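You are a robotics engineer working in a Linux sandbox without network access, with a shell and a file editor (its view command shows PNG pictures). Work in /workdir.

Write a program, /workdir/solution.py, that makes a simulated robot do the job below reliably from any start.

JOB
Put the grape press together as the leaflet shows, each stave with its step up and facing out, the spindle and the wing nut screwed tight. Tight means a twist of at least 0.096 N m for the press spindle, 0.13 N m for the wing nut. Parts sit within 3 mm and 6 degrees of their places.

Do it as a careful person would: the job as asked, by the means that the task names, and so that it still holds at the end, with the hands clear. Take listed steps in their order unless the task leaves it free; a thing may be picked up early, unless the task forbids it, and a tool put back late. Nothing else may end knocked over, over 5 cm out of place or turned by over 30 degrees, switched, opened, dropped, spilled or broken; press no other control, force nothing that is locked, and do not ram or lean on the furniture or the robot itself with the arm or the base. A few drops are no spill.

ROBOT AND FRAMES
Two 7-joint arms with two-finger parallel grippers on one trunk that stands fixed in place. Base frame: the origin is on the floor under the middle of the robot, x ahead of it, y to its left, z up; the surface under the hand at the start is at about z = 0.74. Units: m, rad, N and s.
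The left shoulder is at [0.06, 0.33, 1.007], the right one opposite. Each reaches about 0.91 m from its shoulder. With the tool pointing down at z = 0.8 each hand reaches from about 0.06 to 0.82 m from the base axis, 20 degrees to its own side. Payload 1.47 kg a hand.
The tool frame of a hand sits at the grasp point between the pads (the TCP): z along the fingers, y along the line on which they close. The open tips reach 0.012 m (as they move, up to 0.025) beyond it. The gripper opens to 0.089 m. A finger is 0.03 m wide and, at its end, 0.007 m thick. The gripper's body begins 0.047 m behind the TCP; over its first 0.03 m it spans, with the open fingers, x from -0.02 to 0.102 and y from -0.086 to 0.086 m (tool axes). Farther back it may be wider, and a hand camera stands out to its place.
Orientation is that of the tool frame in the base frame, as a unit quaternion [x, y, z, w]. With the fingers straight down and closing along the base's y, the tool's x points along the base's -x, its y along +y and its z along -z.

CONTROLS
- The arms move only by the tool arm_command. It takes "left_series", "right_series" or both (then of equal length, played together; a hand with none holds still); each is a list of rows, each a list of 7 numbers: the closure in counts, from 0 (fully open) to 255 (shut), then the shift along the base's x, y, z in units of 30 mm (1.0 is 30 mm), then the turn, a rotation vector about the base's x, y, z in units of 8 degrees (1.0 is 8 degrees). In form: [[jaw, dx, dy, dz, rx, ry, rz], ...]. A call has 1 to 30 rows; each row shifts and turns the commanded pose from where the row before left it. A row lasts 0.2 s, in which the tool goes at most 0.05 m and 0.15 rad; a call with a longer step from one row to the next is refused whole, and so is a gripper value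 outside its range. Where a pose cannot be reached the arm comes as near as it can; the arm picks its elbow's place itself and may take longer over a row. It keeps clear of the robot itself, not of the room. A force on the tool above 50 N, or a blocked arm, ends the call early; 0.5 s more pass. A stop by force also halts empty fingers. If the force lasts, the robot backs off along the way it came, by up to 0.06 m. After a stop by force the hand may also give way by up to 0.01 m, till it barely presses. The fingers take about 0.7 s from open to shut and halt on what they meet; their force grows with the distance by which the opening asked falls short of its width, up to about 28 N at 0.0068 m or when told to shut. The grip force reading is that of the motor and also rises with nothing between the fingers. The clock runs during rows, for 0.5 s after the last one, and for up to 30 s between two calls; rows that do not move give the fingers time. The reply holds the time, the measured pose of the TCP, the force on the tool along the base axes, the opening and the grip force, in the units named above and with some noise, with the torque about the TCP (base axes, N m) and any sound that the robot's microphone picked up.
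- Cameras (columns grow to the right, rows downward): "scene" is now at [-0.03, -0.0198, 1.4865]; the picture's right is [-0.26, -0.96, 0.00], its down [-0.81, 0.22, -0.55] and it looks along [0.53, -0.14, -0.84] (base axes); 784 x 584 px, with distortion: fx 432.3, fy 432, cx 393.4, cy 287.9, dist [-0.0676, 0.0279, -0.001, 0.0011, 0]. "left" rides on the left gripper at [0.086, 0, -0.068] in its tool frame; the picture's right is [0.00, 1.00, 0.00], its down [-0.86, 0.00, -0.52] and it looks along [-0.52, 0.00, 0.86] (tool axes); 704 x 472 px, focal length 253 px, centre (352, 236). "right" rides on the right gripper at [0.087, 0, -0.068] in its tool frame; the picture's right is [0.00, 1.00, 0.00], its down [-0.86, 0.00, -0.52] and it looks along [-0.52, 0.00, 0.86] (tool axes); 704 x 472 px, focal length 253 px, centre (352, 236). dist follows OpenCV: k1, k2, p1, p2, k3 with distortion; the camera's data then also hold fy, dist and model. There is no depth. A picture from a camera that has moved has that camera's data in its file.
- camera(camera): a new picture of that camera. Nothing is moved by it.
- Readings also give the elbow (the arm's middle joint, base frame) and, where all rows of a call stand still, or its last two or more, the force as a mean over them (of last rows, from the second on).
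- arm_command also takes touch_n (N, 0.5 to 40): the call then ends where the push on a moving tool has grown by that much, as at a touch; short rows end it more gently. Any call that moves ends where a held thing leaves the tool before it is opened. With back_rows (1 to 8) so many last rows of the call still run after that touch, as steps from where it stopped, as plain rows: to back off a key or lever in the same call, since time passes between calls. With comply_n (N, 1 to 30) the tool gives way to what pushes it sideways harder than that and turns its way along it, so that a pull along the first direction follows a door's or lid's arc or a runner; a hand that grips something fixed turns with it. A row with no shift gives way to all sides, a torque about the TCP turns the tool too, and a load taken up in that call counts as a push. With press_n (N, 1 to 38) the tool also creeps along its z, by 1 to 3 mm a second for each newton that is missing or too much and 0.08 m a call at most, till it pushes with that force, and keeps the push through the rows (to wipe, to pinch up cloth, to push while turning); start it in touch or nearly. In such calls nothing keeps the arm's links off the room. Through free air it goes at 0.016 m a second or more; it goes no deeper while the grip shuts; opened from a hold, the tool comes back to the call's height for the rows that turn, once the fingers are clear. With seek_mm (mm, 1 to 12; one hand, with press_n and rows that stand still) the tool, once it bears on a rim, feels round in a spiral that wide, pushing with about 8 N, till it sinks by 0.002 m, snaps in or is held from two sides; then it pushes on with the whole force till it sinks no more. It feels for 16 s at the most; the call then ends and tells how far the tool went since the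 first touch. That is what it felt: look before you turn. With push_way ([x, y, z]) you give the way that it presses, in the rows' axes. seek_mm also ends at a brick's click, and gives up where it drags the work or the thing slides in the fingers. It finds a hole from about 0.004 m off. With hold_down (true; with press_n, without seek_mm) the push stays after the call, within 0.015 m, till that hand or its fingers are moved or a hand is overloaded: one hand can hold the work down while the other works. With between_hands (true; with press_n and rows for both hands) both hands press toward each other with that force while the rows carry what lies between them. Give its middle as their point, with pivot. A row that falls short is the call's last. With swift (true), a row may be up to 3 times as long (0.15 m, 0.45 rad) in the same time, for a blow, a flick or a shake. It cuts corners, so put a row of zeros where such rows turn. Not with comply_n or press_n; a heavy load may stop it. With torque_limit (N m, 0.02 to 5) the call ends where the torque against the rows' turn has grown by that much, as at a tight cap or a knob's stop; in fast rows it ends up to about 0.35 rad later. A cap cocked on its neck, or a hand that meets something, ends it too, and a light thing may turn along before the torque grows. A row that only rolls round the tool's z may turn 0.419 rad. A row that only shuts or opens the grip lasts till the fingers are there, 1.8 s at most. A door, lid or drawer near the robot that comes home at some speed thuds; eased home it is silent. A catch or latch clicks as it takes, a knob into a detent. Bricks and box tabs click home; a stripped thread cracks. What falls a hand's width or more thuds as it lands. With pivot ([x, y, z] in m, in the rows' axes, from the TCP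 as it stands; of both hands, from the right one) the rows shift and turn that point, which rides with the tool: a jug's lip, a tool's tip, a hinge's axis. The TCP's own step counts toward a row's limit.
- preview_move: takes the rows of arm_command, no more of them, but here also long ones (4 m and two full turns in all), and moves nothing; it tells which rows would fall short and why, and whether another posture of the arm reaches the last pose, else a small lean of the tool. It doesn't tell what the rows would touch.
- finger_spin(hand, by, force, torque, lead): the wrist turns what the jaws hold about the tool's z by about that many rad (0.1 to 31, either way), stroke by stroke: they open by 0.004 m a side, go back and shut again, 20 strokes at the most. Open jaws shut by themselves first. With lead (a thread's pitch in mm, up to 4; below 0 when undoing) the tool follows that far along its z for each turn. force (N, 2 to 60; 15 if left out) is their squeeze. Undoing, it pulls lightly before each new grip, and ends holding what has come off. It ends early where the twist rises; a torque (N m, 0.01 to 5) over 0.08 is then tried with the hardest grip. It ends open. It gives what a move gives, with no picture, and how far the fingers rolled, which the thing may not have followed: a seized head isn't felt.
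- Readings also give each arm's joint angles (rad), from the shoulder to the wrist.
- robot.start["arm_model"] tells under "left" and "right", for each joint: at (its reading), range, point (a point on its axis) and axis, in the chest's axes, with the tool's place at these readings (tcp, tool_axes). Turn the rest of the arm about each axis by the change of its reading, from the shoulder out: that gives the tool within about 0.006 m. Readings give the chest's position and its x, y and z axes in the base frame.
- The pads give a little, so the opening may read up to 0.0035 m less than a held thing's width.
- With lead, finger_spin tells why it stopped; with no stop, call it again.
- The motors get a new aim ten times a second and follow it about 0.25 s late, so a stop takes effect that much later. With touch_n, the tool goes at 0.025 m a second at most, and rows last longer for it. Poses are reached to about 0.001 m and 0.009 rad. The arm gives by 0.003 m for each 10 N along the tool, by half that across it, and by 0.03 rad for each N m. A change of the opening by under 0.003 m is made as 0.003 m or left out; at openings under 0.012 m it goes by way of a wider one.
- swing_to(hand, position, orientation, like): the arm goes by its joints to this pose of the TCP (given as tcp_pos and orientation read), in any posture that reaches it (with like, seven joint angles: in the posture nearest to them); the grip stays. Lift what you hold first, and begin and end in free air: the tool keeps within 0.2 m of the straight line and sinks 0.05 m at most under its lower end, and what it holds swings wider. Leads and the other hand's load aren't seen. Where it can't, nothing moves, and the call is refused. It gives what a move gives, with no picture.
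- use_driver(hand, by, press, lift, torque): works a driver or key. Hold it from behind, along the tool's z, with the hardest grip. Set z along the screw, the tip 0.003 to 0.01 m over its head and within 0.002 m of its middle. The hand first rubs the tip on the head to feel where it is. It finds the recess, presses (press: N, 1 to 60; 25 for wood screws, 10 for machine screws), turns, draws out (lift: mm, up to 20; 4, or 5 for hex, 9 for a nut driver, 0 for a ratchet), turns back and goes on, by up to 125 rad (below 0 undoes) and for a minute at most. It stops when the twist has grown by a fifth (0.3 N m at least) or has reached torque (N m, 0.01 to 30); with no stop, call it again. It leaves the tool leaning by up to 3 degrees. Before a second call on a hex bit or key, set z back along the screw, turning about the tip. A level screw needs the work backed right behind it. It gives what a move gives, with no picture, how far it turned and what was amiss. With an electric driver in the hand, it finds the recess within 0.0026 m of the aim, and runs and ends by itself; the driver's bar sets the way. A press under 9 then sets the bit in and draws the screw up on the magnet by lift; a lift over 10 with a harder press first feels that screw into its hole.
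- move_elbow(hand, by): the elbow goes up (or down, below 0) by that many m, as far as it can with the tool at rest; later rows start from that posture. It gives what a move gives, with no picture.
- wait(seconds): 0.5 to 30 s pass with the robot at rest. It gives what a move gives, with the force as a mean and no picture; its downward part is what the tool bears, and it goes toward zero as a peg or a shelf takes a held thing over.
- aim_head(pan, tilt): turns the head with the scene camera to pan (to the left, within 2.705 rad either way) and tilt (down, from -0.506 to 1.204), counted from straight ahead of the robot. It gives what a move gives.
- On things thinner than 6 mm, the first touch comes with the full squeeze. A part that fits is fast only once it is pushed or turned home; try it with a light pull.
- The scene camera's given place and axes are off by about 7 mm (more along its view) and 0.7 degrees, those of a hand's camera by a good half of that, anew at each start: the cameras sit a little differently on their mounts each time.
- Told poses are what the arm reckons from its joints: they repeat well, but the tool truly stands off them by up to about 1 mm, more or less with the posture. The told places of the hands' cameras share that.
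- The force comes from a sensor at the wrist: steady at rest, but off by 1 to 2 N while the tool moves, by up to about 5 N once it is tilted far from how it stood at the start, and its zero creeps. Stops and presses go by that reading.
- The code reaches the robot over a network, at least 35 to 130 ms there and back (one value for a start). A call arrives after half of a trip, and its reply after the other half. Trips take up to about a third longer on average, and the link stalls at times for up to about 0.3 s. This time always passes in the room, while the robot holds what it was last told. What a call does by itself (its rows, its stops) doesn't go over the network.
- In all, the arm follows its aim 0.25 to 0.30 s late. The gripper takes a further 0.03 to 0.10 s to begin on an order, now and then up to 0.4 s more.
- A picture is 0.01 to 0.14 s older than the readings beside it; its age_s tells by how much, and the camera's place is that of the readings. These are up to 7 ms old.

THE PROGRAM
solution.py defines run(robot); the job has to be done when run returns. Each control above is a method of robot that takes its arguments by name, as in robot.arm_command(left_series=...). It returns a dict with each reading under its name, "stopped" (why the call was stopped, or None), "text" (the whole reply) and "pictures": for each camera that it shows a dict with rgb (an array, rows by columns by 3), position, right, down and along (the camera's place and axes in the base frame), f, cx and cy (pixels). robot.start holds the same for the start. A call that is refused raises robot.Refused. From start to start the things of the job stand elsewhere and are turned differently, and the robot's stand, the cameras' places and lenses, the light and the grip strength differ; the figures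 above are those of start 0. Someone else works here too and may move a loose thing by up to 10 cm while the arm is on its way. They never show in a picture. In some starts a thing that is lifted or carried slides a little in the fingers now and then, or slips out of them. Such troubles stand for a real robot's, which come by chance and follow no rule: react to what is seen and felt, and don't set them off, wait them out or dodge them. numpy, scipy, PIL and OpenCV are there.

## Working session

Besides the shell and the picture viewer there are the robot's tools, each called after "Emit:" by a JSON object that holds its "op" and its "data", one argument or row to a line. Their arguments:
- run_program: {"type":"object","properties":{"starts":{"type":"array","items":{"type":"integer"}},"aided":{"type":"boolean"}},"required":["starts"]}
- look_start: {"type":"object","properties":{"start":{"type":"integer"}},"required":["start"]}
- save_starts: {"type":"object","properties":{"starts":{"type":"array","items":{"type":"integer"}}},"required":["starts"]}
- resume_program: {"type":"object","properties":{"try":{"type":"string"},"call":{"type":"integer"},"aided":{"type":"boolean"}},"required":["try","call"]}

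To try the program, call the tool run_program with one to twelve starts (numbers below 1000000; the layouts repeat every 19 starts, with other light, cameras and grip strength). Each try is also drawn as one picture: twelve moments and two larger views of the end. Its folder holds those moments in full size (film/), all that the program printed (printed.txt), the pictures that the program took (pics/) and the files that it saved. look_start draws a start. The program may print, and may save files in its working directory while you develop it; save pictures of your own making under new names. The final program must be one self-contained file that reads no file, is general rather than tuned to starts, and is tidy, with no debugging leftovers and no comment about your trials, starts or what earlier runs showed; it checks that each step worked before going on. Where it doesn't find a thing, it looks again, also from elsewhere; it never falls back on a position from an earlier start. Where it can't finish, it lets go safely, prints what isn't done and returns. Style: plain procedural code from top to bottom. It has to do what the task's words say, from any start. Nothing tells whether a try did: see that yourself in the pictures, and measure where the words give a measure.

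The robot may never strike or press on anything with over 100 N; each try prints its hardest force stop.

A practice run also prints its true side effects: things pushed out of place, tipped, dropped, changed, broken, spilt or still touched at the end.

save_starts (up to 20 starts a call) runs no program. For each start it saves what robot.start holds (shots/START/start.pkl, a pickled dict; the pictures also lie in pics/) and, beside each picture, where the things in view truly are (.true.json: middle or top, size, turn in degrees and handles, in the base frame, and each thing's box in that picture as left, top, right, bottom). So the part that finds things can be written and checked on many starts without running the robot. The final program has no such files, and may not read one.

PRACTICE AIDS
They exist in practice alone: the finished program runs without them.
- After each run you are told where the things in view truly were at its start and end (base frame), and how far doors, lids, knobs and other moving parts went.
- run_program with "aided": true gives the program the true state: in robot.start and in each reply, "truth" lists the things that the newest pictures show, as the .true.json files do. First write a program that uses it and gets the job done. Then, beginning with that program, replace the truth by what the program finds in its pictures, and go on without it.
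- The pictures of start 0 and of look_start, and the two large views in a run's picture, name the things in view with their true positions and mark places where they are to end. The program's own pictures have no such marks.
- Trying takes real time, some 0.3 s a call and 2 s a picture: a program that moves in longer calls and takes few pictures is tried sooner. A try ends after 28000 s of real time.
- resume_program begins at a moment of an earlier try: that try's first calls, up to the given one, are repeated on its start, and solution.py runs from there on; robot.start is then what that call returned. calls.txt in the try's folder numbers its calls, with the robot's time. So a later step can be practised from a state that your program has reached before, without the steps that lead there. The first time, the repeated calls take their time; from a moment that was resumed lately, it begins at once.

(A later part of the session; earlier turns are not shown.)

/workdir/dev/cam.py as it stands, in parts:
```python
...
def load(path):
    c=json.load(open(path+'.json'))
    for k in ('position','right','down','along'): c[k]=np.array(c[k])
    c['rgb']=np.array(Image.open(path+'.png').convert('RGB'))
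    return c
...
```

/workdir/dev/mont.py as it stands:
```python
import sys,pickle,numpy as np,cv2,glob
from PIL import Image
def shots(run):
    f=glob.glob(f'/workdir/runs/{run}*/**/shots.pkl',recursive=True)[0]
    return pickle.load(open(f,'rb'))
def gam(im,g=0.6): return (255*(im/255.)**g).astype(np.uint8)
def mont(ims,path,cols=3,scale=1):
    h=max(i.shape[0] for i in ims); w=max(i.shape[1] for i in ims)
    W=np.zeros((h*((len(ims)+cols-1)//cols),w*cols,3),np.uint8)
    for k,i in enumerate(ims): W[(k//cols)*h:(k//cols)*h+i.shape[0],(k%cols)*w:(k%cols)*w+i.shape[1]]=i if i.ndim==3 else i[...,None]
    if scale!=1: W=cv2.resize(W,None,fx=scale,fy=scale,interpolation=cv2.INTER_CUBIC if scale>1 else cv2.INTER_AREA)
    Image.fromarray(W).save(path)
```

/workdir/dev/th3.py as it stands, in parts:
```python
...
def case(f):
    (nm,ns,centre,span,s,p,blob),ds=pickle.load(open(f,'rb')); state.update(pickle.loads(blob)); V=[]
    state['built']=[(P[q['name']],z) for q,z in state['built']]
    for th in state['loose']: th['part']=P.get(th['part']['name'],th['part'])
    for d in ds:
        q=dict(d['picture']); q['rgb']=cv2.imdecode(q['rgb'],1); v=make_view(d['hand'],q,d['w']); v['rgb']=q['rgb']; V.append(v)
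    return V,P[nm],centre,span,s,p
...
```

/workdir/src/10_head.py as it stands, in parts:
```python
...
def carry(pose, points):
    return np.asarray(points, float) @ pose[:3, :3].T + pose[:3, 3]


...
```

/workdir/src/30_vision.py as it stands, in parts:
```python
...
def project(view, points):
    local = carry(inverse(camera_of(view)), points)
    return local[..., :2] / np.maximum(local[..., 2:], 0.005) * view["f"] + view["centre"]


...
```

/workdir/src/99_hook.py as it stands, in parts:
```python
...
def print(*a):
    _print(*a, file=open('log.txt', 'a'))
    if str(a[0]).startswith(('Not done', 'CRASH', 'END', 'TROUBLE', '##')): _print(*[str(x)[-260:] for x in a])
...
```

```bash
cd /workdir && cat src/70_job.py src/99_hook.py; cat build.sh dev/final.py dev/resume.py
```

```text
# ---------------------------------------------------------------- the staves

def pocket(angle):
    """The seat of the stave at this angle from the back of the press."""
    hoop = next(seat for part, seat in state["built"] if part is POCKET_HOOP)
    return pose_of(hoop[:3, 3], wrap(yaw_of(hoop), 180) + angle) @ pose_of((0.074, 0, 0))


def filled(angle):
    return built_in(STAVE, pocket(angle))


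def stave_ways(sources, angle):
    """The hands and grips that take a stave from one of the sources to this pocket, easiest first."""
    ways = [(ease(hand, pose @ grip) + ease(hand, state["press"] @ pocket(angle) @ grip), hand, source, grip)
            for hand in HANDS for source, pose in sources for grip in (grip_pose(STAVE, g) for g in STAVE["grips"])]
    return [way[1:] for way in sorted(ways, key=lambda way: tilt_of(way[3]) - way[0]) if way[0] > -np.inf]


def stand_stave(hand, angle):
    state[hand]["due"] = STAVE, pocket(angle)
    rim = pocket(angle) @ pose_of((0.005, 0, 0.022))
    travel(hand, shifted(goal_for(hand, rim), z=0.032))
    see_press(look(hand))
    touch_down(hand, goal_for(hand, rim))
    set_in(hand, goal_for(hand, pocket(angle)), 0.022, 0.0012)
    let_go(hand)


def empty_slot(rack, slot):
    state["slots"].remove(slot)
    rack["part"] = state["rack"] = rack_with(state["slots"])


def stave_from_rack(angle):
    """Takes a stave from the rack to this pocket. Tells whether a hand can do that."""
    rack = find(state["rack"])
    for hand, slot, grip in stave_ways([(slot, rack["pose"] @ SLOTS[slot]) for slot in state["slots"]], angle):
        view = sight(hand, rack, rack["pose"] @ SLOTS[slot] @ grip, 0.026)
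        if not view:
            raise Trouble("the rack isn't where it was")
        if state["misses"] >= 2 or stands_at(view, STAVE, rack["pose"] @ SLOTS[slot], 0.42) is None:
            state["misses"] = 0
            empty_slot(rack, slot)
            raise Trouble("a stave isn't to be had from its slot")
        grasp(hand, STAVE, rack["pose"] @ SLOTS[slot], grip, 0.0204)
        stand_stave(hand, angle)
        empty_slot(rack, slot)
        confirm(hand, STAVE, pocket(angle))
        return True
    return False


def stray_stave(angle):
    """Takes a stave that has gone astray to this pocket. Tells whether a hand can do that."""
    stave = find(STAVE)
    for hand, _, grip in stave_ways([(None, stave["pose"])], angle):
        if not sight(hand, stave, stave["pose"] @ grip, 0.026):
            raise Trouble("the stave isn't where it was")
        forget(stave)
        grasp(hand, STAVE, stave["pose"], grip)
        stand_stave(hand, angle)
        confirm(hand, STAVE, pocket(angle))
        return True
    return False


def stave_from_pocket(source, angle):
    for hand, _, grip in stave_ways([(source, state["press"] @ pocket(source))], angle):
        travel(hand, shifted(state["press"] @ pocket(source) @ grip, z=0.075))
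        set_jaws(hand, 0.026)
        see_press(look(hand))
        grasp(hand, STAVE, state["press"] @ pocket(source), grip, 0.022)
        stand_stave(hand, angle)
        state["built"] = [(part, seat) for part, seat in state["built"] if apart(seat, pocket(source)) > 0.01]
        confirm(hand, STAVE, pocket(angle))
        return True
    return False


def fill_pocket(angle, spare):
    """Stands a stave in a pocket. Where no hand can serve it from the rack, the stave goes by way of the spare one."""
    supply = stave_from_rack if state["slots"] else stray_stave
    if not (filled(angle) or supply(angle) or (filled(spare) or supply(spare)) and stave_from_pocket(spare, angle)):
        raise Trouble("no stave can be brought to its pocket")


# ---------------------------------------------------------------- the threads

PITCH = 0.002
IN_STAND = pose_of((0, 0, 0.007))


def turn(hand, angle, **options):
    """Turns the tool clockwise about the upright, following the thread."""
    count = int(np.ceil(abs(angle) / 15))
    return play(hand, [np.array([0, 0, -PITCH * angle / 360, 0, 0, -np.radians(angle)]) / count] * count, **options)


def stroke(hand, limit):
    """Screws by half a turn, the last of it in small steps. Tells whether the twist has reached the limit."""
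    end, twists = yaw_of(state[hand]["aim"]) - 180, [-1.0, -1.0, -1.0]
    turn(hand, 180, torque_limit=0.08)
    while np.mean(sorted(twists)[-3:]) < limit:
        rest = wrap(yaw_of(state[hand]["aim"]) - end - 90) + 90
        if rest < 0.5:
            return False
        turn(hand, min(rest, 4))
        twists.append(reading(hand, "ft_torque")[2])
    return True


def screw_down(hand, way, tight, opening):
    """Screws the held part down by about that way, till the twist is tight. The jaws open so wide to turn back."""
    part, idle = state[hand]["load"]["part"], []
    for count in range(int(2 * way / PITCH) + 8):
        idle.append(reading(hand, "ft_torque")[2])
        set_jaws(hand, 0)
        if stroke(hand, np.median(idle) + tight):
            if abs(count * PITCH / 2 - way) > 0.004:
                raise Trouble(f"the {part['name']} gets tight at the wrong height")
            return
        if state[hand]["load"]:
            level = tool(hand)[2, 3]
            sink(hand, level)
            rise(hand, 0.006, step=0.001, touch_n=5)
            if tool(hand)[2, 3] > level + 0.003:
                raise Trouble(f"the thread of the {part['name']} didn't catch")
            sink(hand, level)
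            state[hand]["load"] = None
        set_jaws(hand, opening)
        play(hand, [[0, 0, 0, 0, 0, np.pi / 8]] * 8)
    raise Trouble(f"the {part['name']} doesn't get tight")


def empty_stand():
    for thing in notes_on(STAND):
        thing["part"] = EMPTY_STAND
    for thing in notes_on(SPINDLE):
        forget(thing)


def screw_in_spindle():
    if state["misses"] >= 2:
        empty_stand()
    seats = seats_at(0.056)
    hand, _ = fetch(SPINDLE, seats) if notes_on(EMPTY_STAND) else fetch(STAND, seats, SPINDLE, IN_STAND, 0.04)
    seat = best_seat(hand, state[hand]["load"]["held"], seats, turn=120)[1]
    bring(hand, seat, 0.03)
    set_in(hand, goal_for(hand, seat), 0, 0.001)
    screw_down(hand, 0.010, 0.14, 0.03)
    empty_stand()
    let_go(hand)
    state["built"].append((SPINDLE, pose_of((0, 0, 0.046))))


def screw_on_nut():
    seats = seats_at(0.1795)
    hand, nut = fetch(NUT, seats)
    seat = best_seat(hand, state[hand]["load"]["held"], seats, turn=120)[1]
    bring(hand, seat, 0.0068)
    touch_down(hand, goal_for(hand, seat @ pose_of((0.005, 0, 0.0068))))
    set_in(hand, goal_for(hand, seat), 0.0068, 0.002, doubt=0.0014)
    screw_down(hand, 0.012, 0.23, FULL_OPENING)
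    forget(nut)
    let_go(hand)
    state["built"].append((NUT, pose_of((0, 0, 0.1686))))


# ---------------------------------------------------------------- the job

def get_ready():
    """Finds the base, calibrates both hand cameras on it and looks where the parts lie."""
    state.update(loose=[], built=[], press=find_base())
    state["lost"] = state["press"]
    if not (calibrate("right") and calibrate("left")):
        raise Trouble("the press base wasn't seen clearly")
    state["built"].append((BASE, np.eye(4)))
    survey([state["rack"], TOP_HOOP, BLOCK, BLOCK], "left")
    survey([POCKET_HOOP, PLATE, DISC, STAND, NUT], "right")


STEPS = [
    ("the search for the parts", get_ready, ()),
    ("the drain disc", put_on, (DISC, seats_at(0.04), 0.016, 0.001)),
    ("the pocket hoop", put_on, (POCKET_HOOP, seats_at(0.04, (0, 180)), 0.0295, 0.0012)),
    *[("the back staves", fill_pocket, (angle, 90)) for angle in (-90, -60, -30, 0, 30, 60, 90)],
    *[("the front staves", fill_pocket, (angle, 120)) for angle in (-120, -150, 180, 150, 120)],
    ("the top hoop", put_on, (TOP_HOOP, seats_at(0.1262), 0.0188, 0.0015, 0.0105)),
    ("the spindle", screw_in_spindle, ()),
    ("the pressing plate", put_on, (PLATE, seats_at(0.056), 0.1303, 0.002, 0.024)),
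    ("the first block", put_on, (BLOCK, seats_at(0.112), 0.0743, 0.002)),
    ("the second block", put_on, (BLOCK, seats_at(0.1403), 0.046, 0.002)),
    ("the wing nut", screw_on_nut, ()),
]


def begin():
    start = state["reading"] = robot.start
    slots = list(range(len(SLOTS)))
    state.update(loose=[], built=[], misses=0, slots=slots, rack=rack_with(slots))
    state["chest"] = pose_of(start["chest position"])
    for hand in HANDS:
        model = start["arm_model"][hand]
        state[hand] = dict(model=model, shoulder=carry(state["chest"], model["point"][0]), aim=tool(hand), jaw=0,
                           camera=inverse(tool(hand)) @ told_camera(start["pictures"][hand]), mount=np.zeros(6),
                           table=0.74, load=None, due=None, settled=True)


def run(the_robot):
    global robot
    robot = the_robot
    begin()
    for number, (_, step, arguments) in enumerate(STEPS):
        for _ in range(8):
            fault = attempt(step, *arguments)
            if not fault:
                break
            for hand in HANDS:
                attempt(free_hand, hand)
        else:
            print(f"Not done, because {fault}: {', '.join(dict.fromkeys(name for name, _, _ in STEPS[number:]))}.")
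            break
    for hand in HANDS:
        attempt(travel, hand, PARKS[hand])


# ---------------------------------------------------------------- dev hook
import pickle, time, copy, inspect, traceback
np.set_printoptions(suppress=True, linewidth=200, precision=1)
DEV = dict(calls=0, views=[], snaps={}, poses={})
_print = print
def print(*a):
    _print(*a, file=open('log.txt', 'a'))
    if str(a[0]).startswith(('Not done', 'CRASH', 'END', 'TROUBLE', '##')): _print(*[str(x)[-260:] for x in a])
_ti = Trouble.__init__
def _init(self, m):
    _ti(self, m); print('TROUBLE c%d' % DEV['calls'], m, *([_mm(tool(state['last']))] if 'slipped' in m else []))
Trouble.__init__ = _init
RESUME = None
#RESUME
def _mm(p): return '[%s|%.1f t%.1f]' % (' '.join('%.1f' % v for v in p[:3, 3] * 1000), yaw_of(p), tilt_of(p))
def _who():
    return '/'.join(list(dict.fromkeys(f.function for f in inspect.stack(0)[2:8][::-1] if not f.function.startswith(('_', '<')) and f.function not in ('play', 'call', 'run', 'move', 'f')))[-2:])
_call = call
def call(control, **a):
    try:
        r = _call(control, **a)
    except robot.Refused as e:
        print('REFUSED', control, str(e)[:300]); raise
    DEV['calls'] += 1
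    h = a.get('hand') or ('left' if 'left_series' in a else 'right')
    DEV['poses'][DEV['calls']] = (h, tool(h), r[h + '_wrist_force'], r[h + '_ft_torque'])
    if control != 'wait':
        ex = [l for l in r['text'].split('\n') if not l.startswith(('left_', 'right_', 'chest', 'head', 'time', 'stops so', 'left joints', 'right joints')) and 'mean force' not in l]
        ex = [e.replace("; the commanded pose now lies on the row's line, as far along as the tool got", '').replace('the force on the tool changed by as much as was asked', 'TOUCH') for e in ex]
        print(' c%d %.0f %s %s %s F%s T%s w%.1f %s' % (DEV['calls'], r['time'], h[0], _who(), _mm(tool(h)), r[h + '_wrist_force'], r[h + '_ft_torque'], r[h + '_grip_width'] * 1000, ex or ''))
    return r
_make_view = make_view
def make_view(hand, picture, width):
    v = _make_view(hand, picture, width); DEV['calls'] += 1; v['n'] = DEV['calls']
    DEV['views'].append(dict(hand=hand, n=v['n'], who=_who(), w=width, mount=state[hand]['mount'].copy(), camera=state[hand]['camera'],
        picture={k: (cv2.imencode('.jpg', np.asarray(x), [cv2.IMWRITE_JPEG_QUALITY, 97, cv2.IMWRITE_JPEG_SAMPLING_FACTOR, cv2.IMWRITE_JPEG_SAMPLING_FACTOR_444])[1] if k == 'rgb' else x) for k, x in picture.items()}, fits=[],
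        things=[(t['part']['name'], t['pose'].copy()) for t in things_about()], slots=list(state.get('slots', []))))
    v['dev'] = DEV['views'][-1]
    return v
_fit = fit
def fit(views, part, start, *a, **k):
    p, q = _fit(views, part, start, *a, **k)
    if part['name'] == 'load': return p, q
    views[-1]['dev']['fits'].append((part['name'], p.copy(), q, _who()))
    if q > 0.55 or 'scan' not in _who():
        print('   FIT v%d %s %s %s q%.2f moved %s' % (views[-1]['n'], _who(), part['name'], _mm(p), q, _mm(inverse(start) @ p)))
    return p, q
_set_in = set_in
def set_in(hand, goal, *a, **k):
    c = DEV['calls']; name = state[hand]['load']['part']['name']
    try:
        return _set_in(hand, goal, *a, **k)
    finally:
        print('  SET', name, hand, 'calls', DEV['calls'] - c, 'off', (inverse(goal) @ tool(hand))[:3, 3] * 1000 * [1, 1, -1])
_stands_at = stands_at
def stands_at(view, part, pose, least):
    p = _stands_at(view, part, pose, least)
    if least == 0.58: print('  BACK %.2f' % agreement(view, part, refit(view, part, pose, 0.002, solids_about())[0], view['solids'] + solids_about()))
    elif p is None: print('## doubt c%d' % DEV['calls'], part['name'], least)
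    return p
_touch_down = touch_down
def touch_down(hand, goal):
    held = state[hand]['load']['held']; _touch_down(hand, goal)
    print('  RIM', hand, '%.1f' % ((state[hand]['load']['held'] - held)[2, 3] * 1000))
_see_load = see_load
def see_load(view):
    load = state[view['hand']]['load']; held = load['held']
    _see_load(view)
    print('  HELD', load['part']['name'], (load['held'] - held)[:3, 3] * 1000, 'tilt %.1f' % tilt_of(inverse(held) @ load['held']))
_hunt = hunt
def hunt(views, part, centre, span):
    s, p = _hunt(views, part, centre, span)
    print(('## ' if span < 0.1 else '') + 'hunt v%d %s %s %.2f z%.2f' % (views[-1]['n'], part['name'], _mm(p), s, p[2, 2]))
    DEV.setdefault('hunts', []).append((part['name'], [v['n'] for v in views], centre, span, s, p, pickle.dumps({k: v for k, v in state.items() if k != 'reading'})))
    return s, p
_clear_spot = clear_spot
def clear_spot(hand, part, rest, grips):
    p = _clear_spot(hand, part, rest, grips); print('## spot', hand, _mm(p), 'tool', _mm(p @ grips[0]), 'wt %.0f' % wrist_turn(hand, p @ grips[0]))
    return p
_run = run
def run(r):
    global begin
    t = time.process_time()
    def logged(i, name, step, args):
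        key = '%02d %s %s' % (i, name, args[0] if step is fill_pocket else '')
        def f(*a):
            print('STEP', key, 'call', DEV['calls'], 'cpu %.0f' % (time.process_time() - t))
            DEV['snaps'][(DEV['calls'], i, key)] = pickle.dumps({k: v for k, v in state.items() if k != 'reading'})
            pickle.dump(DEV, open('dev.pkl', 'wb')) if i in (3, 15) else 0
            step(*a)
        return name, f, args
    STEPS[:] = [logged(i, *s) for i, s in enumerate(STEPS)]
    if RESUME:
        import base64, zlib
        DEV['calls'], i, blob = RESUME
        def begin():
            state.update(pickle.loads(zlib.decompress(base64.b64decode(blob)))); state['reading'] = r.start
            for h in HANDS: state[h].setdefault('due', None)
            state.setdefault('lost', tool(state['last'])); state.setdefault('misses', 0)
            known = {p['name']: p for p in globals().values() if isinstance(p, dict) and 'sparse' in p}
            known['stave rack'] = state['rack'] = rack_with(state['slots'])
            for th in state['loose']: th['part'] = known.get(th['part']['name'], th['part'])
            state['built'] = [(known[p['name']], s) for p, s in state['built']]
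        STEPS[:] = STEPS[i:]
        if 'experiment' in globals(): STEPS[:] = [('experiment', experiment, ())]
    try:
        _run(r)
    except Exception as e:
        print('TB', traceback.format_exc()); print('CRASH', repr(e))
    print('END calls', DEV['calls'], 'cpu %.0f' % (time.process_time() - t))
    pickle.dump(DEV, open('dev.pkl', 'wb'))
#!/bin/bash
# build.sh dev|final
cd /workdir
if [ "$1" = final ]; then python3 dev/final.py; else cat src/*.py > solution.py; fi
python3 -c "import ast;ast.parse(open('/workdir/solution.py').read())" && wc -l solution.py
import glob
s=''.join(open(f).read() for f in sorted(glob.glob('/workdir/src/[1-8]*.py')))
a="yaws=list(yaws),\n                groups=edges, **facts)"
assert a in s
s=s.replace(a,"yaws=list(yaws),\n                **facts)")
open('/workdir/solution.py','w').write(s)
import sys,pickle,glob,base64,zlib
run,key=sys.argv[1:3]
D=pickle.load(open(f'/workdir/runs/{run}/dev.pkl','rb'))
k=[k for k in D['snaps'] if (key.startswith('c') and key[1:].isdigit() and k[0]==int(key[1:])) or key in k[2]][0]; blob=D['snaps'][k]
s=''.join(open(f).read() for f in sorted(glob.glob('/workdir/src/*.py')))
s=s.replace('#RESUME',f'RESUME = ({k[0]}, {k[1]}, {base64.b64encode(zlib.compress(blob)).decode()!r})')
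if len(sys.argv)>3: s+=open(sys.argv[3]).read()
open('/workdir/solution.py','w').write(s); print(run,k)
```

```bash
cd /workdir && for r in runs/0{30,31,35,45,46}_*; do if [ -f $r/log.txt ]; then x=$(grep -h "^TROUBLE" $r/log.txt | sed 's/TROUBLE c//' | cut -c1-70 | head -4 | tr '\n' ';'); [ -n "$x" ] && echo "$(basename $r): $x"; fi; done
```

```text
030_start133: 526 the pressing plate isn't between the fingers;
030_start135: 78 the drain disc isn't between the fingers;689 the block slipped out of the fingers [805.0 225.9 887.0|-15.1 t32.;
030_start137: 120 the pocket hoop slipped out of the fingers [426.7 -426.0 921.9|118;694 the wing nut slipped out of the fingers [272.2 -58.0 793.2|56.6 t0;
030_start138: 544 the block slipped out of the fingers [431.8 267.4 908.1|-58.3 t21.;
030_start142: 708 the wing nut doesn't go in;748 the thread of the wing nut didn't catch;
030_start147: 499 the pressing plate isn't between the fingers;716 the wing nut doesn't go in;
031_start154: 98 the drain disc isn't between the fingers;
031_start155: 588 the wing nut slipped out of the fingers [299.1 -30.3 793.7|65.8 t0;
031_start157: 450 the spindle slipped out of the fingers [536.6 -362.3 1056.3|121.7 ;460 the spindle isn't between the fingers;471 the spindle isn't between the fingers;482 the spindle isn't between the fingers;
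031_start161: 102 the pocket hoop slipped out of the fingers [423.0 -339.5 888.4|121;468 the top hoop slipped out of the fingers [357.5 188.3 883.2|-90.6 t;
035_start165: 457 the thread of the spindle didn't catch;475 the spindle isn't between the fingers;642 the spindle doesn't go in;665 the spindle isn't between the fingers;
035_start166: 555 the top hoop slipped out of the fingers [268.2 96.6 953.7|-44.9 t0;587 the top hoop wasn't found;612 the top hoop wasn't found;637 the top hoop wasn't found;
035_start171: 258 the stave slipped out of the fingers [527.3 -63.2 1012.6|-163.8 t0;268 the stave isn't seen in its seat;272 a stave is missing from the rack;399 no stave can be brought to its pocket;
035_start174: 489 the pressing plate isn't between the fingers;
045_start157: 72 the fingers missed the drain disc;
045_start165: 73 the drain disc is stuck;74 the drain disc slipped out of the fingers [372.2 -503.9 949.5|76.8 ;421 the stave slipped out of the fingers [459.8 -25.8 1010.4|-117.6 t0;431 the stave isn't seen in its seat;
045_start176: 112 a stave isn't to be had from its slot;140 a stave isn't to be had from its slot;455 the stave's step faces inward;457 the stave's step faces inward;
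045_start177: 742 the fingers missed the block;
046_start183: 102 the pocket hoop slipped out of the fingers [519.7 -333.8 915.6|121;546 the spindle slipped out of the fingers [587.4 -89.5 1055.8|153.5 t;556 the fingers missed the spindle;567 the fingers missed the spindle;
046_start186: 78 the fingers missed the drain disc;
046_start188: 547 the left arm was stopped on its way up;548 the block slipped out of the fingers [687.2 154.1 990.5|-13.0 t32.;
046_start190: 607 the fingers missed the block;
046_start191: 538 the fingers missed the block;
046_start192: 120 the pocket hoop isn't seen in its seat;128 the pocket hoop isn't seen in its seat;323 the pocket hoop lies out of reach;519 the pocket hoop lies out of reach;
046_start193: 650 the block slipped out of the fingers [345.3 348.2 984.2|-90.1 t31.;
```

```bash
cd /workdir && cat dev/th3.py dev/th4.py dev/t.py; ls cases | tr '\n' ' '; grep -n "c107[0-9]\|TROUBLE" runs/046_start192/log.txt | cut -c1-260 | head -30
```

```text
import os; os.environ['OMP_NUM_THREADS']='1'; os.environ['OPENBLAS_NUM_THREADS']='1'
exec(open('/workdir/dev/t.py').read()); cv2.setNumThreads(1)
P={p['name']:p for p in list(globals().values()) if isinstance(p,dict) and 'sparse' in p}
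def case(f):
    (nm,ns,centre,span,s,p,blob),ds=pickle.load(open(f,'rb')); state.update(pickle.loads(blob)); V=[]
    state['built']=[(P[q['name']],z) for q,z in state['built']]
    for th in state['loose']: th['part']=P.get(th['part']['name'],th['part'])
    for d in ds:
        q=dict(d['picture']); q['rgb']=cv2.imdecode(q['rgb'],1); v=make_view(d['hand'],q,d['w']); v['rgb']=q['rgb']; V.append(v)
    return V,P[nm],centre,span,s,p
if __name__=='__main__':
  for f in sorted(sum((glob.glob('/workdir/cases/'+a) for a in sys.argv[1:]),[])):
    V,part,centre,span,s,p=case(f); g=lambda s,p:'%.2f %s z%.2f'%(s,(p[:3,3]*1000).round(),p[2,2]); t=time.time()
    print(f[15:-4].replace('start',''),part['name'][:7],g(s,p),'->',g(*hunt(V,part,centre,span)),'%.0fs'%(time.time()-t),flush=True)
import sys; A=sys.argv[1:]; sys.argv=sys.argv[:1]
exec(open('/workdir/dev/th3.py').read())
ims=[]
for a in A:
    V,part,centre,span,s,p=case(glob.glob('/workdir/cases/*'+a+'.pkl')[0]); s,p=hunt(V,part,centre,span); m=all_round(part)
    row=[cv2.resize(show(v,dict(m,edges=moved(pose_of(m['middle']),m['edges'])),p,half=100,k=2),(400,400)) for v in V]
    cv2.putText(row[0],'%s %.2f'%(a,s),(5,20),0,0.7,(255,0,0),2); ims.append(np.hstack(row))
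cv2.imwrite('/workdir/pics/m.png',np.vstack(ims)[...,::-1])
import sys,glob,pickle,json,time
sys.path.insert(0,'/workdir/dev')
from mont import shots,gam,mont
exec(''.join(open(f).read() for f in sorted(glob.glob('/workdir/src/*.py')) if not f.endswith('99_hook.py')))
np.set_printoptions(suppress=True,linewidth=170,precision=2)
CAM=pose_of([0.0865,0,-0.068]); _a=np.arcsin(0.5185); CAM[:3,:3]=np.array([[0,1,0],[-np.cos(_a),0,-np.sin(_a)],[-np.sin(_a),0,np.cos(_a)]]).T
def load(run):
    s=shots(run)
    for h in ('left','right'):
        cs=[c for c in s if c['hand']==h]
        if not cs: continue
        Ts=[]
        for c in cs:
            T=pose_of(c['tcp']); T[:3,:3]=Rotation.from_quat(c['quat']).as_matrix(); Ts.append(inverse(T)@told_camera(c))
        T=np.median(Ts,0); T[:3,:3]=Rotation.from_matrix(T[:3,:3]).as_matrix()
        state[h]=dict(camera=T,mount=np.zeros(6))
    V=[]
    for c in s:
        if c['hand']=='scene': continue
        v=make_view(c['hand'],c,c['w']); v['name']=c['name']; v['rgb']=c['rgb']; V.append(v)
    return V,s[0].get('T')
def show(v,part,pose,half=None,k=4,solids=(),found=True):
    e=moved(pose,part['edges']); px=project(v,e[:,:3])
    vis=in_picture(v,px)&~hidden(camera_of(v)[:3,3],e[:,:3],[*v['solids'],*moved_solids(pose,part['solids']),*solids])
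    q=px[vis] if vis.any() else px
    c=(q.min(0)+q.max(0))/2; half=half or int((q.max(0)-q.min(0)).max()/2+10)
    x0,y0=int(c[0]-half),int(c[1]-half); 
    if k is None or k>20: k=(k or 500)/(2*half)
    M=np.array([[k,0,-k*x0],[0,k,-k*y0]],float)
    im=cv2.warpAffine(gam(v['rgb'],0.6),M,(int(2*half*k),int(2*half*k)),flags=cv2.INTER_CUBIC)
    for p in px[vis]: cv2.circle(im,(int(round((p[0]-x0)*k*8)),int(round((p[1]-y0)*k*8))),8,(0,255,0),-1,cv2.LINE_AA,3)
    return im
def residuals(items,part):
    """items: (view,pose,mount,solids). Per edge group: offset along the level normal and in z (mm)."""
    for gi,g in enumerate(part['groups']):
        A=[];b=[];nv=0;nc=0
        sub=dict(part,edges=g)
        for v,pose,mount,sol in items:
            state[v['hand']]['mount']=mount
            m=match(v,sub,pose,2,sol); nv+=m['visible']; nc+=m['close']
            if not len(m['points']): continue
            idx=[np.argmin(abs(g[:,:3]-p).sum(1)) for p in m['points']]; t=g[idx,3:]
            n=np.c_[t[:,1],-t[:,0],0*t[:,0]]; z=np.tile([0,0,1.],(len(t),1))
            if abs(t[0,2])>0.9: n=np.tile([1.,0,0],(len(t),1)); z=np.tile([0,1.,0],(len(t),1))
            f=lambda d:((project(v,carry(pose,m['points']+d))-m['pixels'])*m['normals']).sum(1)
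            e=f(0); A.append(np.c_[f(n*1e-3)-e,f(z*1e-3)-e]); b.append(-e)
        if not A: print(gi,'none'); continue
        A=np.vstack(A); b=np.concatenate(b); x=np.zeros(2)
        for _ in range(20):
            w=1/(1+((A@x-b)/0.4)**2); x=np.linalg.solve(A.T@(A*w[:,None])+np.eye(2)*1e-1,A.T@(b*w))
        print(gi,'p0',g[0,:3]*1000,'out,z',x,'n',len(b),'vis',nv,'close %.2f'%(nc/max(nv,1)),'mad %.2f'%np.median(abs(A@x-b)))
RUNS=['013_start19','013_start21']+['014_start%d'%k for k in (0,9,26,30,35,41)]
def profile(items,r,z,solids=(),reach=2.5,bins=180):
    part=shape([ring(r,z,bins)],solids); A=[];B=[]
    for v,pose,mount,sol in items:
        state[v['hand']]['mount']=mount; m=match(v,part,pose,reach,sol)
        if not len(m['points']): continue
        c=inverse(pose)@camera_of(v); d=np.c_[(m['pixels']-v['centre'])/v['f'],np.ones(len(m['pixels']))]@c[:3,:3].T
        P=c[:3,3]+d*((z-c[2,3])/d[:,2])[:,None]; A.append(np.arctan2(P[:,1],P[:,0])); B.append(np.hypot(P[:,0],P[:,1]))
    A=np.concatenate(A);B=np.concatenate(B); k=np.round(A/2/np.pi*bins).astype(int)%bins
    pr=np.array([np.median(B[k==i]) if (k==i).any() else np.nan for i in range(bins)]); pr[np.isnan(pr)]=np.nanmean(pr)
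    F=np.fft.rfft(pr-pr.mean())/bins*2; top=np.argsort(-abs(F))[:3]
    print('mean %.2f'%(pr.mean()*1e3),[(int(n),round(abs(F[n])*1e3,2),round(-np.degrees(np.angle(F[n]))/max(n,1),1)) for n in top],'min %.2f max %.2f'%(pr.min()*1e3,pr.max()*1e3))
    return pr
def tune(make,x,items,slack,rounds=4):
    """items: list of [views,pose,mount,solids]; fits geometry parameters (mm) with a free pose per item."""
    names=list(x); v0=np.array([x[n] for n in names],float)
    mk=lambda v:make(**{n:a*1e-3 for n,a in zip(names,v)})
    for it in range(rounds):
        part=mk(v0); D=[(mk(v0+np.eye(len(v0))[i]*1e-4)['edges'][:,:3]-part['edges'][:,:3])/1e-4 for i in range(len(v0))]
        from scipy.spatial import cKDTree
        tree=cKDTree(part['edges'][:,:3]); N=np.eye(len(v0))*3.; g=np.zeros(len(v0)); Q=[]
        for I in items:
            vs,p,m,sol=I; state[vs[0]['hand']]['mount']=m; p,q=fit(vs,part,p,slack,sol,reaches=(2.5,2,1.5)); I[1]=p; Q.append(q); rows=[];es=[]
            for v in vs:
                mm=match(v,part,p,2,sol)
                if not len(mm['points']): continue
                idx=tree.query(mm['points'])[1]; f=lambda P:((project(v,carry(p,P))-mm['pixels'])*mm['normals']).sum(1)
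                e=f(mm['points']); rows.append(np.c_[np.array([(f(mm['points']+d[idx]*1e-2)-e)/1e-2 for d in D]).T,np.array([(f(carry(nudge(np.eye(6)[i]*1e-5),mm['points']))-e)/1e-5*slack[i] for i in range(6)]).T]); es.append(e)
            A=np.vstack(rows); e=np.concatenate(es); w=1/(1+(e/0.5)**2); H=A.T@(A*w[:,None]); b=A.T@(e*w); n=len(v0)
            C=np.linalg.inv(H[n:,n:]+np.eye(6)*0.36); N+=H[:n,:n]-H[:n,n:]@C@H[n:,:n]; g+=b[:n]-H[:n,n:]@C@b[n:]
        v0=v0-1.5*np.linalg.solve(N,g)
    print({n:round(float(a),2) for n,a in zip(names,v0)},'q',np.array(Q))
    return mk(v0)
def loadrun(run):
    D=pickle.load(open(f'/workdir/runs/{run}/dev.pkl','rb')); V={}
    for d in D['views']:
        p=dict(d['picture']); p['rgb']=cv2.imdecode(p['rgb'],1); h=d['hand']
        state[h]=dict(camera=d['camera'],mount=d['mount'])
        v=make_view(h,p,d['w']); v.update(rgb=p['rgb'],dev=d); V[d['n']]=v
    return V
def use(v): state[v['hand']]=dict(camera=v['dev']['camera'],mount=v['dev']['mount'],table=0.74); return v
def fitted(v,name,k=-1): return [f for f in v['dev']['fits'] if f[0]==name][k][1]
def at(run,n,D={}):
    """Restores the state of the step that view n belongs to."""
    if run not in D: D[run]=pickle.load(open(f'/workdir/runs/{run}/dev.pkl','rb'))['snaps']
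    k=max(k for k in D[run] if k[0]<n); state.update(pickle.loads(D[run][k]))
    known={p['name']:p for p in globals().values() if isinstance(p,dict) and 'sparse' in p}
    state['built']=[(known[p['name']],s) for p,s in state['built']]
    for th in state['loose']: th['part']=known.get(th['part']['name'],th['part']) if 'rack' not in th['part']['name'] else th['part']
    return k
F_045_start176_394.pkl F_045_start176_412.pkl F_045_start176_475.pkl F_045_start176_511.pkl F_046_start183_588.pkl F_046_start183_633.pkl F_046_start183_651.pkl F_046_start183_670.pkl F_046_start183_679.pkl F_046_start183_697.pkl F_046_start183_716.pkl F_046_start183_753.pkl F_046_start192_247.pkl F_046_start192_323.pkl T_040_start13_151.pkl T_040_start13_182.pkl T_040_start13_218.pkl T_040_start13_273.pkl T_040_start13_308.pkl T_041_start166_606.pkl T_044_start171_429.pkl T_044_start171_447.pkl T_045_start165_477.pkl T_045_start165_589.pkl T_045_start176_1122.pkl T_045_start176_718.pkl T_046_start183_579.pkl T_046_start183_597.pkl T_046_start183_615.pkl T_046_start183_624.pkl T_046_start192_172.pkl 189:TROUBLE c120 the pocket hoop isn't seen in its seat
199:TROUBLE c128 the pocket hoop isn't seen in its seat
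386:TROUBLE c323 the pocket hoop lies out of reach
574:TROUBLE c519 the pocket hoop lies out of reach
760:TROUBLE c713 the pocket hoop lies out of reach
946:TROUBLE c907 the pocket hoop lies out of reach
1103: c1071 3383 r travel/swing [672.3 -560.2 939.8|89.4 t0.0] F[1.4, 1.5, 0.7] T[-0.25, 0.22, -0.05] w88.4 
1104: c1072 3384 r views_round/set_jaws [672.4 -560.2 939.7|89.4 t0.0] F[1.6, 1.5, 0.8] T[-0.24, 0.26, -0.05] w88.4 
1108: c1074 3408 r travel/swing [650.1 -711.1 939.8|-142.8 t6.1] F[1.9, 1.2, 1.0] T[-0.19, 0.3, -0.07] w88.4 
1109: c1075 3409 r views_round/set_jaws [650.2 -711.0 939.8|-142.6 t6.1] F[1.8, 1.3, 1.0] T[-0.2, 0.28, -0.07] w88.4 
1110: c1077 3411 r travel/swing [656.8 -704.2 948.6|-75.8 t10.6] F[2.4, 1.3, 0.8] T[-0.18, 0.37, -0.12] w88.4 ['stopped (right hand): the force on the tool passed its limit at 50 N (the readings are from after the stop); the commanded pose is now the measured 
1111:TROUBLE c1077 the right arm was stopped on its way
1113: c1078 3414 r travel/swing [472.3 -500.4 1050.8|-0.2 t25.1] F[2.1, 1.0, 1.1] T[-0.16, 0.36, -0.11] w88.4 
1298:TROUBLE c1272 the pocket hoop lies out of reach
1486:TROUBLE c1468 the pocket hoop lies out of reach
```

```bash
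cd /workdir && ls runs/046_start192 runs/046_start192/film | head -40; sed -n 1095,1112p runs/046_start192/log.txt | cut -c1-400; cat dev/t34.py
```

```text
runs/046_start192:
calls.txt
dev.pkl
film
film.png
log.txt
pics
printed.txt
solution.py

runs/046_start192/film:
00_0s.png
01_74s.png
02_175s.png
03_376s.png
04_793s.png
05_1126s.png
06_1551s.png
07_1931s.png
08_2674s.png
09_3741s.png
10_4161s.png
11_4666s.png
 c1061 3361 l travel/swing [503.4 96.8 940.1|82.3 t0.1] F[-1.1, -1.0, 1.5] T[0.08, -0.18, -0.01] w88.9 
 c1062 3362 l views_round/set_jaws [503.4 96.6 940.2|82.3 t0.1] F[-1.1, -1.0, 1.2] T[0.08, -0.17, -0.01] w88.9 
## hunt v1063 pocket hoop [499.9 98.2 729.1|-152.3 t8.3] 0.31 z0.99
 c1064 3370 l travel/swing [300.2 360.4 1099.7|0.0 t0.3] F[-0.9, -1.2, 1.2] T[0.11, -0.15, -0.01] w88.9 
 c1065 3374 r travel/swing [672.7 -560.5 939.8|-130.6 t0.2] F[1.3, 1.4, 0.7] T[-0.23, 0.2, -0.06] w88.4 
 c1066 3375 r views_round/set_jaws [672.4 -560.6 939.9|-130.6 t0.1] F[1.7, 1.3, 0.9] T[-0.23, 0.26, -0.05] w88.4 
 c1068 3378 r travel/swing [672.5 -560.3 939.8|-20.8 t0.2] F[1.7, 1.4, 1.0] T[-0.24, 0.25, -0.06] w88.4 
 c1069 3380 r views_round/set_jaws [672.5 -560.2 939.8|-20.8 t0.2] F[1.6, 1.2, 1.0] T[-0.21, 0.24, -0.05] w88.4 
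 c1071 3383 r travel/swing [672.3 -560.2 939.8|89.4 t0.0] F[1.4, 1.5, 0.7] T[-0.25, 0.22, -0.05] w88.4 
 c1072 3384 r views_round/set_jaws [672.4 -560.2 939.7|89.4 t0.0] F[1.6, 1.5, 0.8] T[-0.24, 0.26, -0.05] w88.4 
hunt v1073 pocket hoop [657.3 -708.8 773.8|-142.0 t42.0] 0.33 z0.74
hunt v1073 pocket hoop [642.9 -703.7 778.1|-30.7 t42.0] 0.31 z0.74
hunt v1073 pocket hoop [651.6 -705.0 776.7|-36.9 t42.0] 0.33 z0.74
 c1074 3408 r travel/swing [650.1 -711.1 939.8|-142.8 t6.1] F[1.9, 1.2, 1.0] T[-0.19, 0.3, -0.07] w88.4 
 c1075 3409 r views_round/set_jaws [650.2 -711.0 939.8|-142.6 t6.1] F[1.8, 1.3, 1.0] T[-0.2, 0.28, -0.07] w88.4 
 c1077 3411 r travel/swing [656.8 -704.2 948.6|-75.8 t10.6] F[2.4, 1.3, 0.8] T[-0.18, 0.37, -0.12] w88.4 ['stopped (right hand): the force on the tool passed its limit at 50 N (the readings are from after the stop); the commanded pose is now the measured one']
TROUBLE c1077 the right arm was stopped on its way
STEP 02 the pocket hoop  call 1077 cpu 1850
exec(open('/workdir/dev/t.py').read())
import sys
V=loadrun(sys.argv[1]); ns=[int(a) for a in sys.argv[2:]] or list(V)[-6:]
ims=[gam(V[n]['rgb'],0.7) for n in ns]
for im,n in zip(ims,ns): cv2.putText(im,str(n),(5,20),0,0.7,(255,0,0),2)
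while len(ims)%2: ims.append(ims[0]*0)
cv2.imwrite('/workdir/pics/m.png',np.vstack([np.hstack(ims[i:i+2]) for i in range(0,len(ims),2)])[...,::-1])
```

```bash
cd /workdir && python3 dev/t34.py 046_start192 1067 1070 1073 1076
```

```text
(no output)
```

View /workdir/pics/m.png

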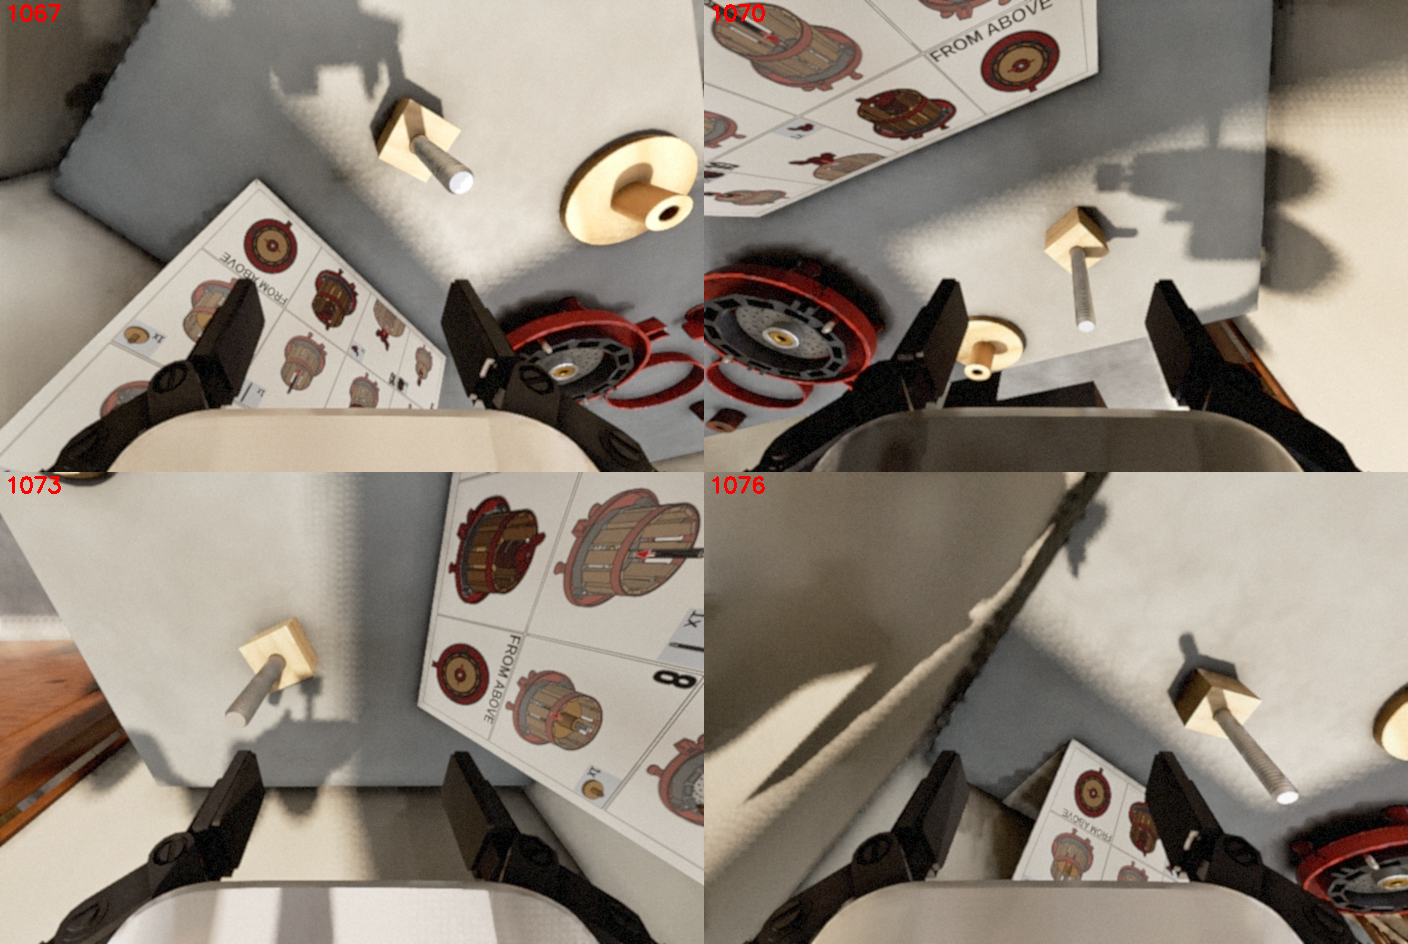

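View /workdir/runs/046_start192/film/09_3741s.png

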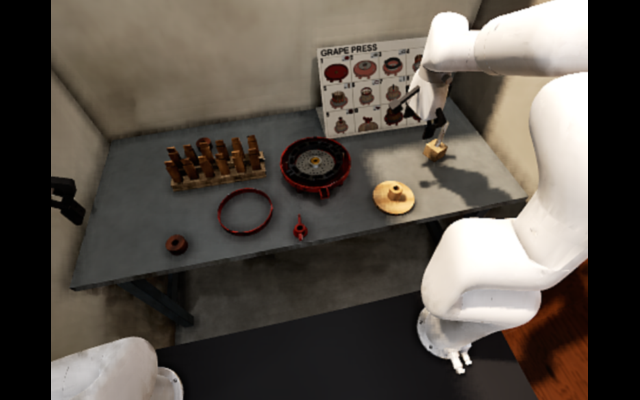

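```bash
cd /workdir && grep -h "hunt.*spindle" runs/04[0-5]_*/log.txt | grep "##" | cut -c1-100 | head -30; grep -l "hunt.*spindle" runs/0[34]*/log.txt; python3 - <<'E'
import pickle,glob
for f in sorted(glob.glob('/workdir/cases/T*')):
    (nm,ns,centre,span,s,p,blob),ds=pickle.load(open(f,'rb')); print(f[15:],nm,ns,span,round(s,2),(p[:3,3]*1000).round())
E
```

```text
## hunt v173 spindle [540.9 -263.9 747.5|143.6 t89.9] 0.51 z-0.00
## hunt v182 spindle [541.0 -263.9 747.2|141.1 t89.8] 0.55 z0.00
## hunt v209 spindle [322.7 -435.8 747.7|105.9 t89.5] 0.56 z0.01
## hunt v218 spindle [322.9 -435.5 747.7|-72.5 t89.8] 0.54 z0.00
## hunt v358 spindle [502.0 -236.4 809.3|11.8 t63.6] 0.45 z-0.45
## hunt v367 spindle [509.8 -359.8 743.9|23.3 t61.4] 0.58 z0.48
## hunt v394 spindle [342.1 -470.2 740.7|-71.9 t0.1] 0.48 z1.00
## hunt v403 spindle [342.2 -470.1 740.6|-61.2 t0.2] 0.46 z1.00
## hunt v412 spindle [342.2 -470.1 740.6|81.9 t0.5] 0.38 z1.00
## hunt v421 spindle [342.4 -470.3 740.7|15.8 t0.0] 0.50 z1.00
## hunt v164 spindle [550.0 -336.7 748.9|163.3 t89.3] 0.48 z0.01
## hunt v173 spindle [550.3 -336.7 750.2|-12.9 t88.9] 0.54 z-0.02
## hunt v200 spindle [421.6 -408.2 751.3|-59.9 t87.5] 0.49 z-0.04
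## hunt v209 spindle [421.2 -408.2 747.6|120.6 t89.6] 0.49 z0.01
## hunt v236 spindle [440.8 -368.7 741.2|-163.0 t0.3] 0.44 z1.00
## hunt v245 spindle [440.0 -370.4 741.1|-107.7 t0.9] 0.46 z1.00
## hunt v254 spindle [441.6 -368.3 741.0|71.5 t0.5] 0.44 z1.00
## hunt v263 spindle [440.7 -368.3 741.2|76.7 t0.3] 0.47 z1.00
## hunt v272 spindle [488.3 -148.7 879.9|125.2 t34.9] 0.27 z-0.82
## hunt v281 spindle [525.7 -109.7 892.2|33.7 t30.0] 0.26 z-0.87
## hunt v290 spindle [703.7 -368.9 746.9|179.2 t87.4] 0.33 z0.05
## hunt v299 spindle [703.8 -369.3 747.4|-158.4 t88.5] 0.33 z0.03
## hunt v308 spindle [704.5 -352.7 766.4|-167.4 t87.9] 0.34 z-0.04
## hunt v317 spindle [705.0 -362.8 764.1|-9.6 t89.2] 0.35 z-0.01
## hunt v326 spindle [411.7 26.6 860.6|-109.8 t32.8] 0.32 z-0.84
## hunt v336 spindle [342.1 26.9 749.8|131.8 t23.4] 0.26 z0.92
## hunt v346 spindle [607.8 -22.8 873.6|-177.2 t30.3] 0.31 z-0.86
## hunt v356 spindle [609.4 -30.1 879.4|24.2 t35.4] 0.25 z-0.82
## hunt v365 spindle [560.2 100.6 764.5|-0.3 t87.3] 0.33 z-0.05
## hunt v374 spindle [570.5 102.6 762.4|-177.0 t84.1] 0.27 z-0.10
runs/040_start13/log.txt
runs/040_start5/log.txt
runs/040_start6/log.txt
runs/040_start8/log.txt
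runs/046_start183/log.txt
T_040_start13_151.pkl wing nut [145, 148, 151] 0.04 0.76 [314. -42. 741.]
T_040_start13_182.pkl spindle [176, 179, 182] 0.04 0.55 [ 541. -264.  747.]
T_040_start13_218.pkl spindle [212, 215, 218] 0.04 0.54 [ 323. -436.  748.]
T_040_start13_273.pkl stave [267, 270, 273] 0.04 0.59 [463.  69. 741.]
T_040_start13_308.pkl top hoop [302, 305, 308] 0.04 0.82 [338. 142. 741.]
T_041_start166_606.pkl top hoop [600, 603, 606] 0.04 0.78 [259.  72. 753.]
T_044_start171_429.pkl stave [423, 426, 429] 0.04 0.36 [511. -12. 774.]
T_044_start171_447.pkl stave [441, 444, 447] 0.04 0.6 [552. -10. 771.]
T_045_start165_477.pkl stave [471, 474, 477] 0.04 0.73 [440.  13. 749.]
T_045_start165_589.pkl top hoop [583, 586, 589] 0.04 0.59 [469. -64. 813.]
T_045_start176_1122.pkl stave [1116, 1119, 1122] 0.04 0.68 [ 386. -456.  746.]
T_045_start176_718.pkl stave [712, 715, 718] 0.04 0.61 [ 384. -276.  757.]
T_046_start183_579.pkl spindle [573, 576, 579] 0.15 0.33 [597. -83. 876.]
T_046_start183_597.pkl spindle [591, 594, 597] 0.15 0.35 [ 699. -108.  744.]
T_046_start183_615.pkl spindle [609, 612, 615] 0.15 0.45 [674. -40. 753.]
T_046_start183_624.pkl spindle [618, 621, 624] 0.04 0.35 [675. -35. 750.]
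T_046_start192_172.pkl pocket hoop [166, 169, 172] 0.04 0.39 [ 612. -144.  800.]
```

```bash
cd /workdir && cat > dev/th5.py <<'E'
import sys; A=sys.argv[1:]; sys.argv=sys.argv[:1]
exec(open('/workdir/dev/th3.py').read())
ims=[]
for a in A:
    V,part,centre,span,s,p=case(glob.glob('/workdir/cases/*'+a+'.pkl')[0])
    row=[]
    for v in V:
        c=project(v,carry(p,[[0,0,0.07]]))[0]; k=3; half=85; M=np.array([[k,0,-k*(c[0]-half)],[0,k,-k*(c[1]-half)]],float)
        im=cv2.warpAffine(gam(v['rgb'],0.6),M,(2*half*k,2*half*k),flags=cv2.INTER_CUBIC)
        f=(project(v,carry(p,[[0,0,-0.012]]))[0]-(c-half))*k; cv2.circle(im,(int(f[0]),int(f[1])),4,(0,255,0),-1); row.append(im)
    ims.append(np.hstack(row))
cv2.imwrite('/workdir/pics/m.png',np.vstack(ims)[...,::-1])
E
python3 dev/th5.py 13_182 13_218 183_624
```

```text
(no output)
```

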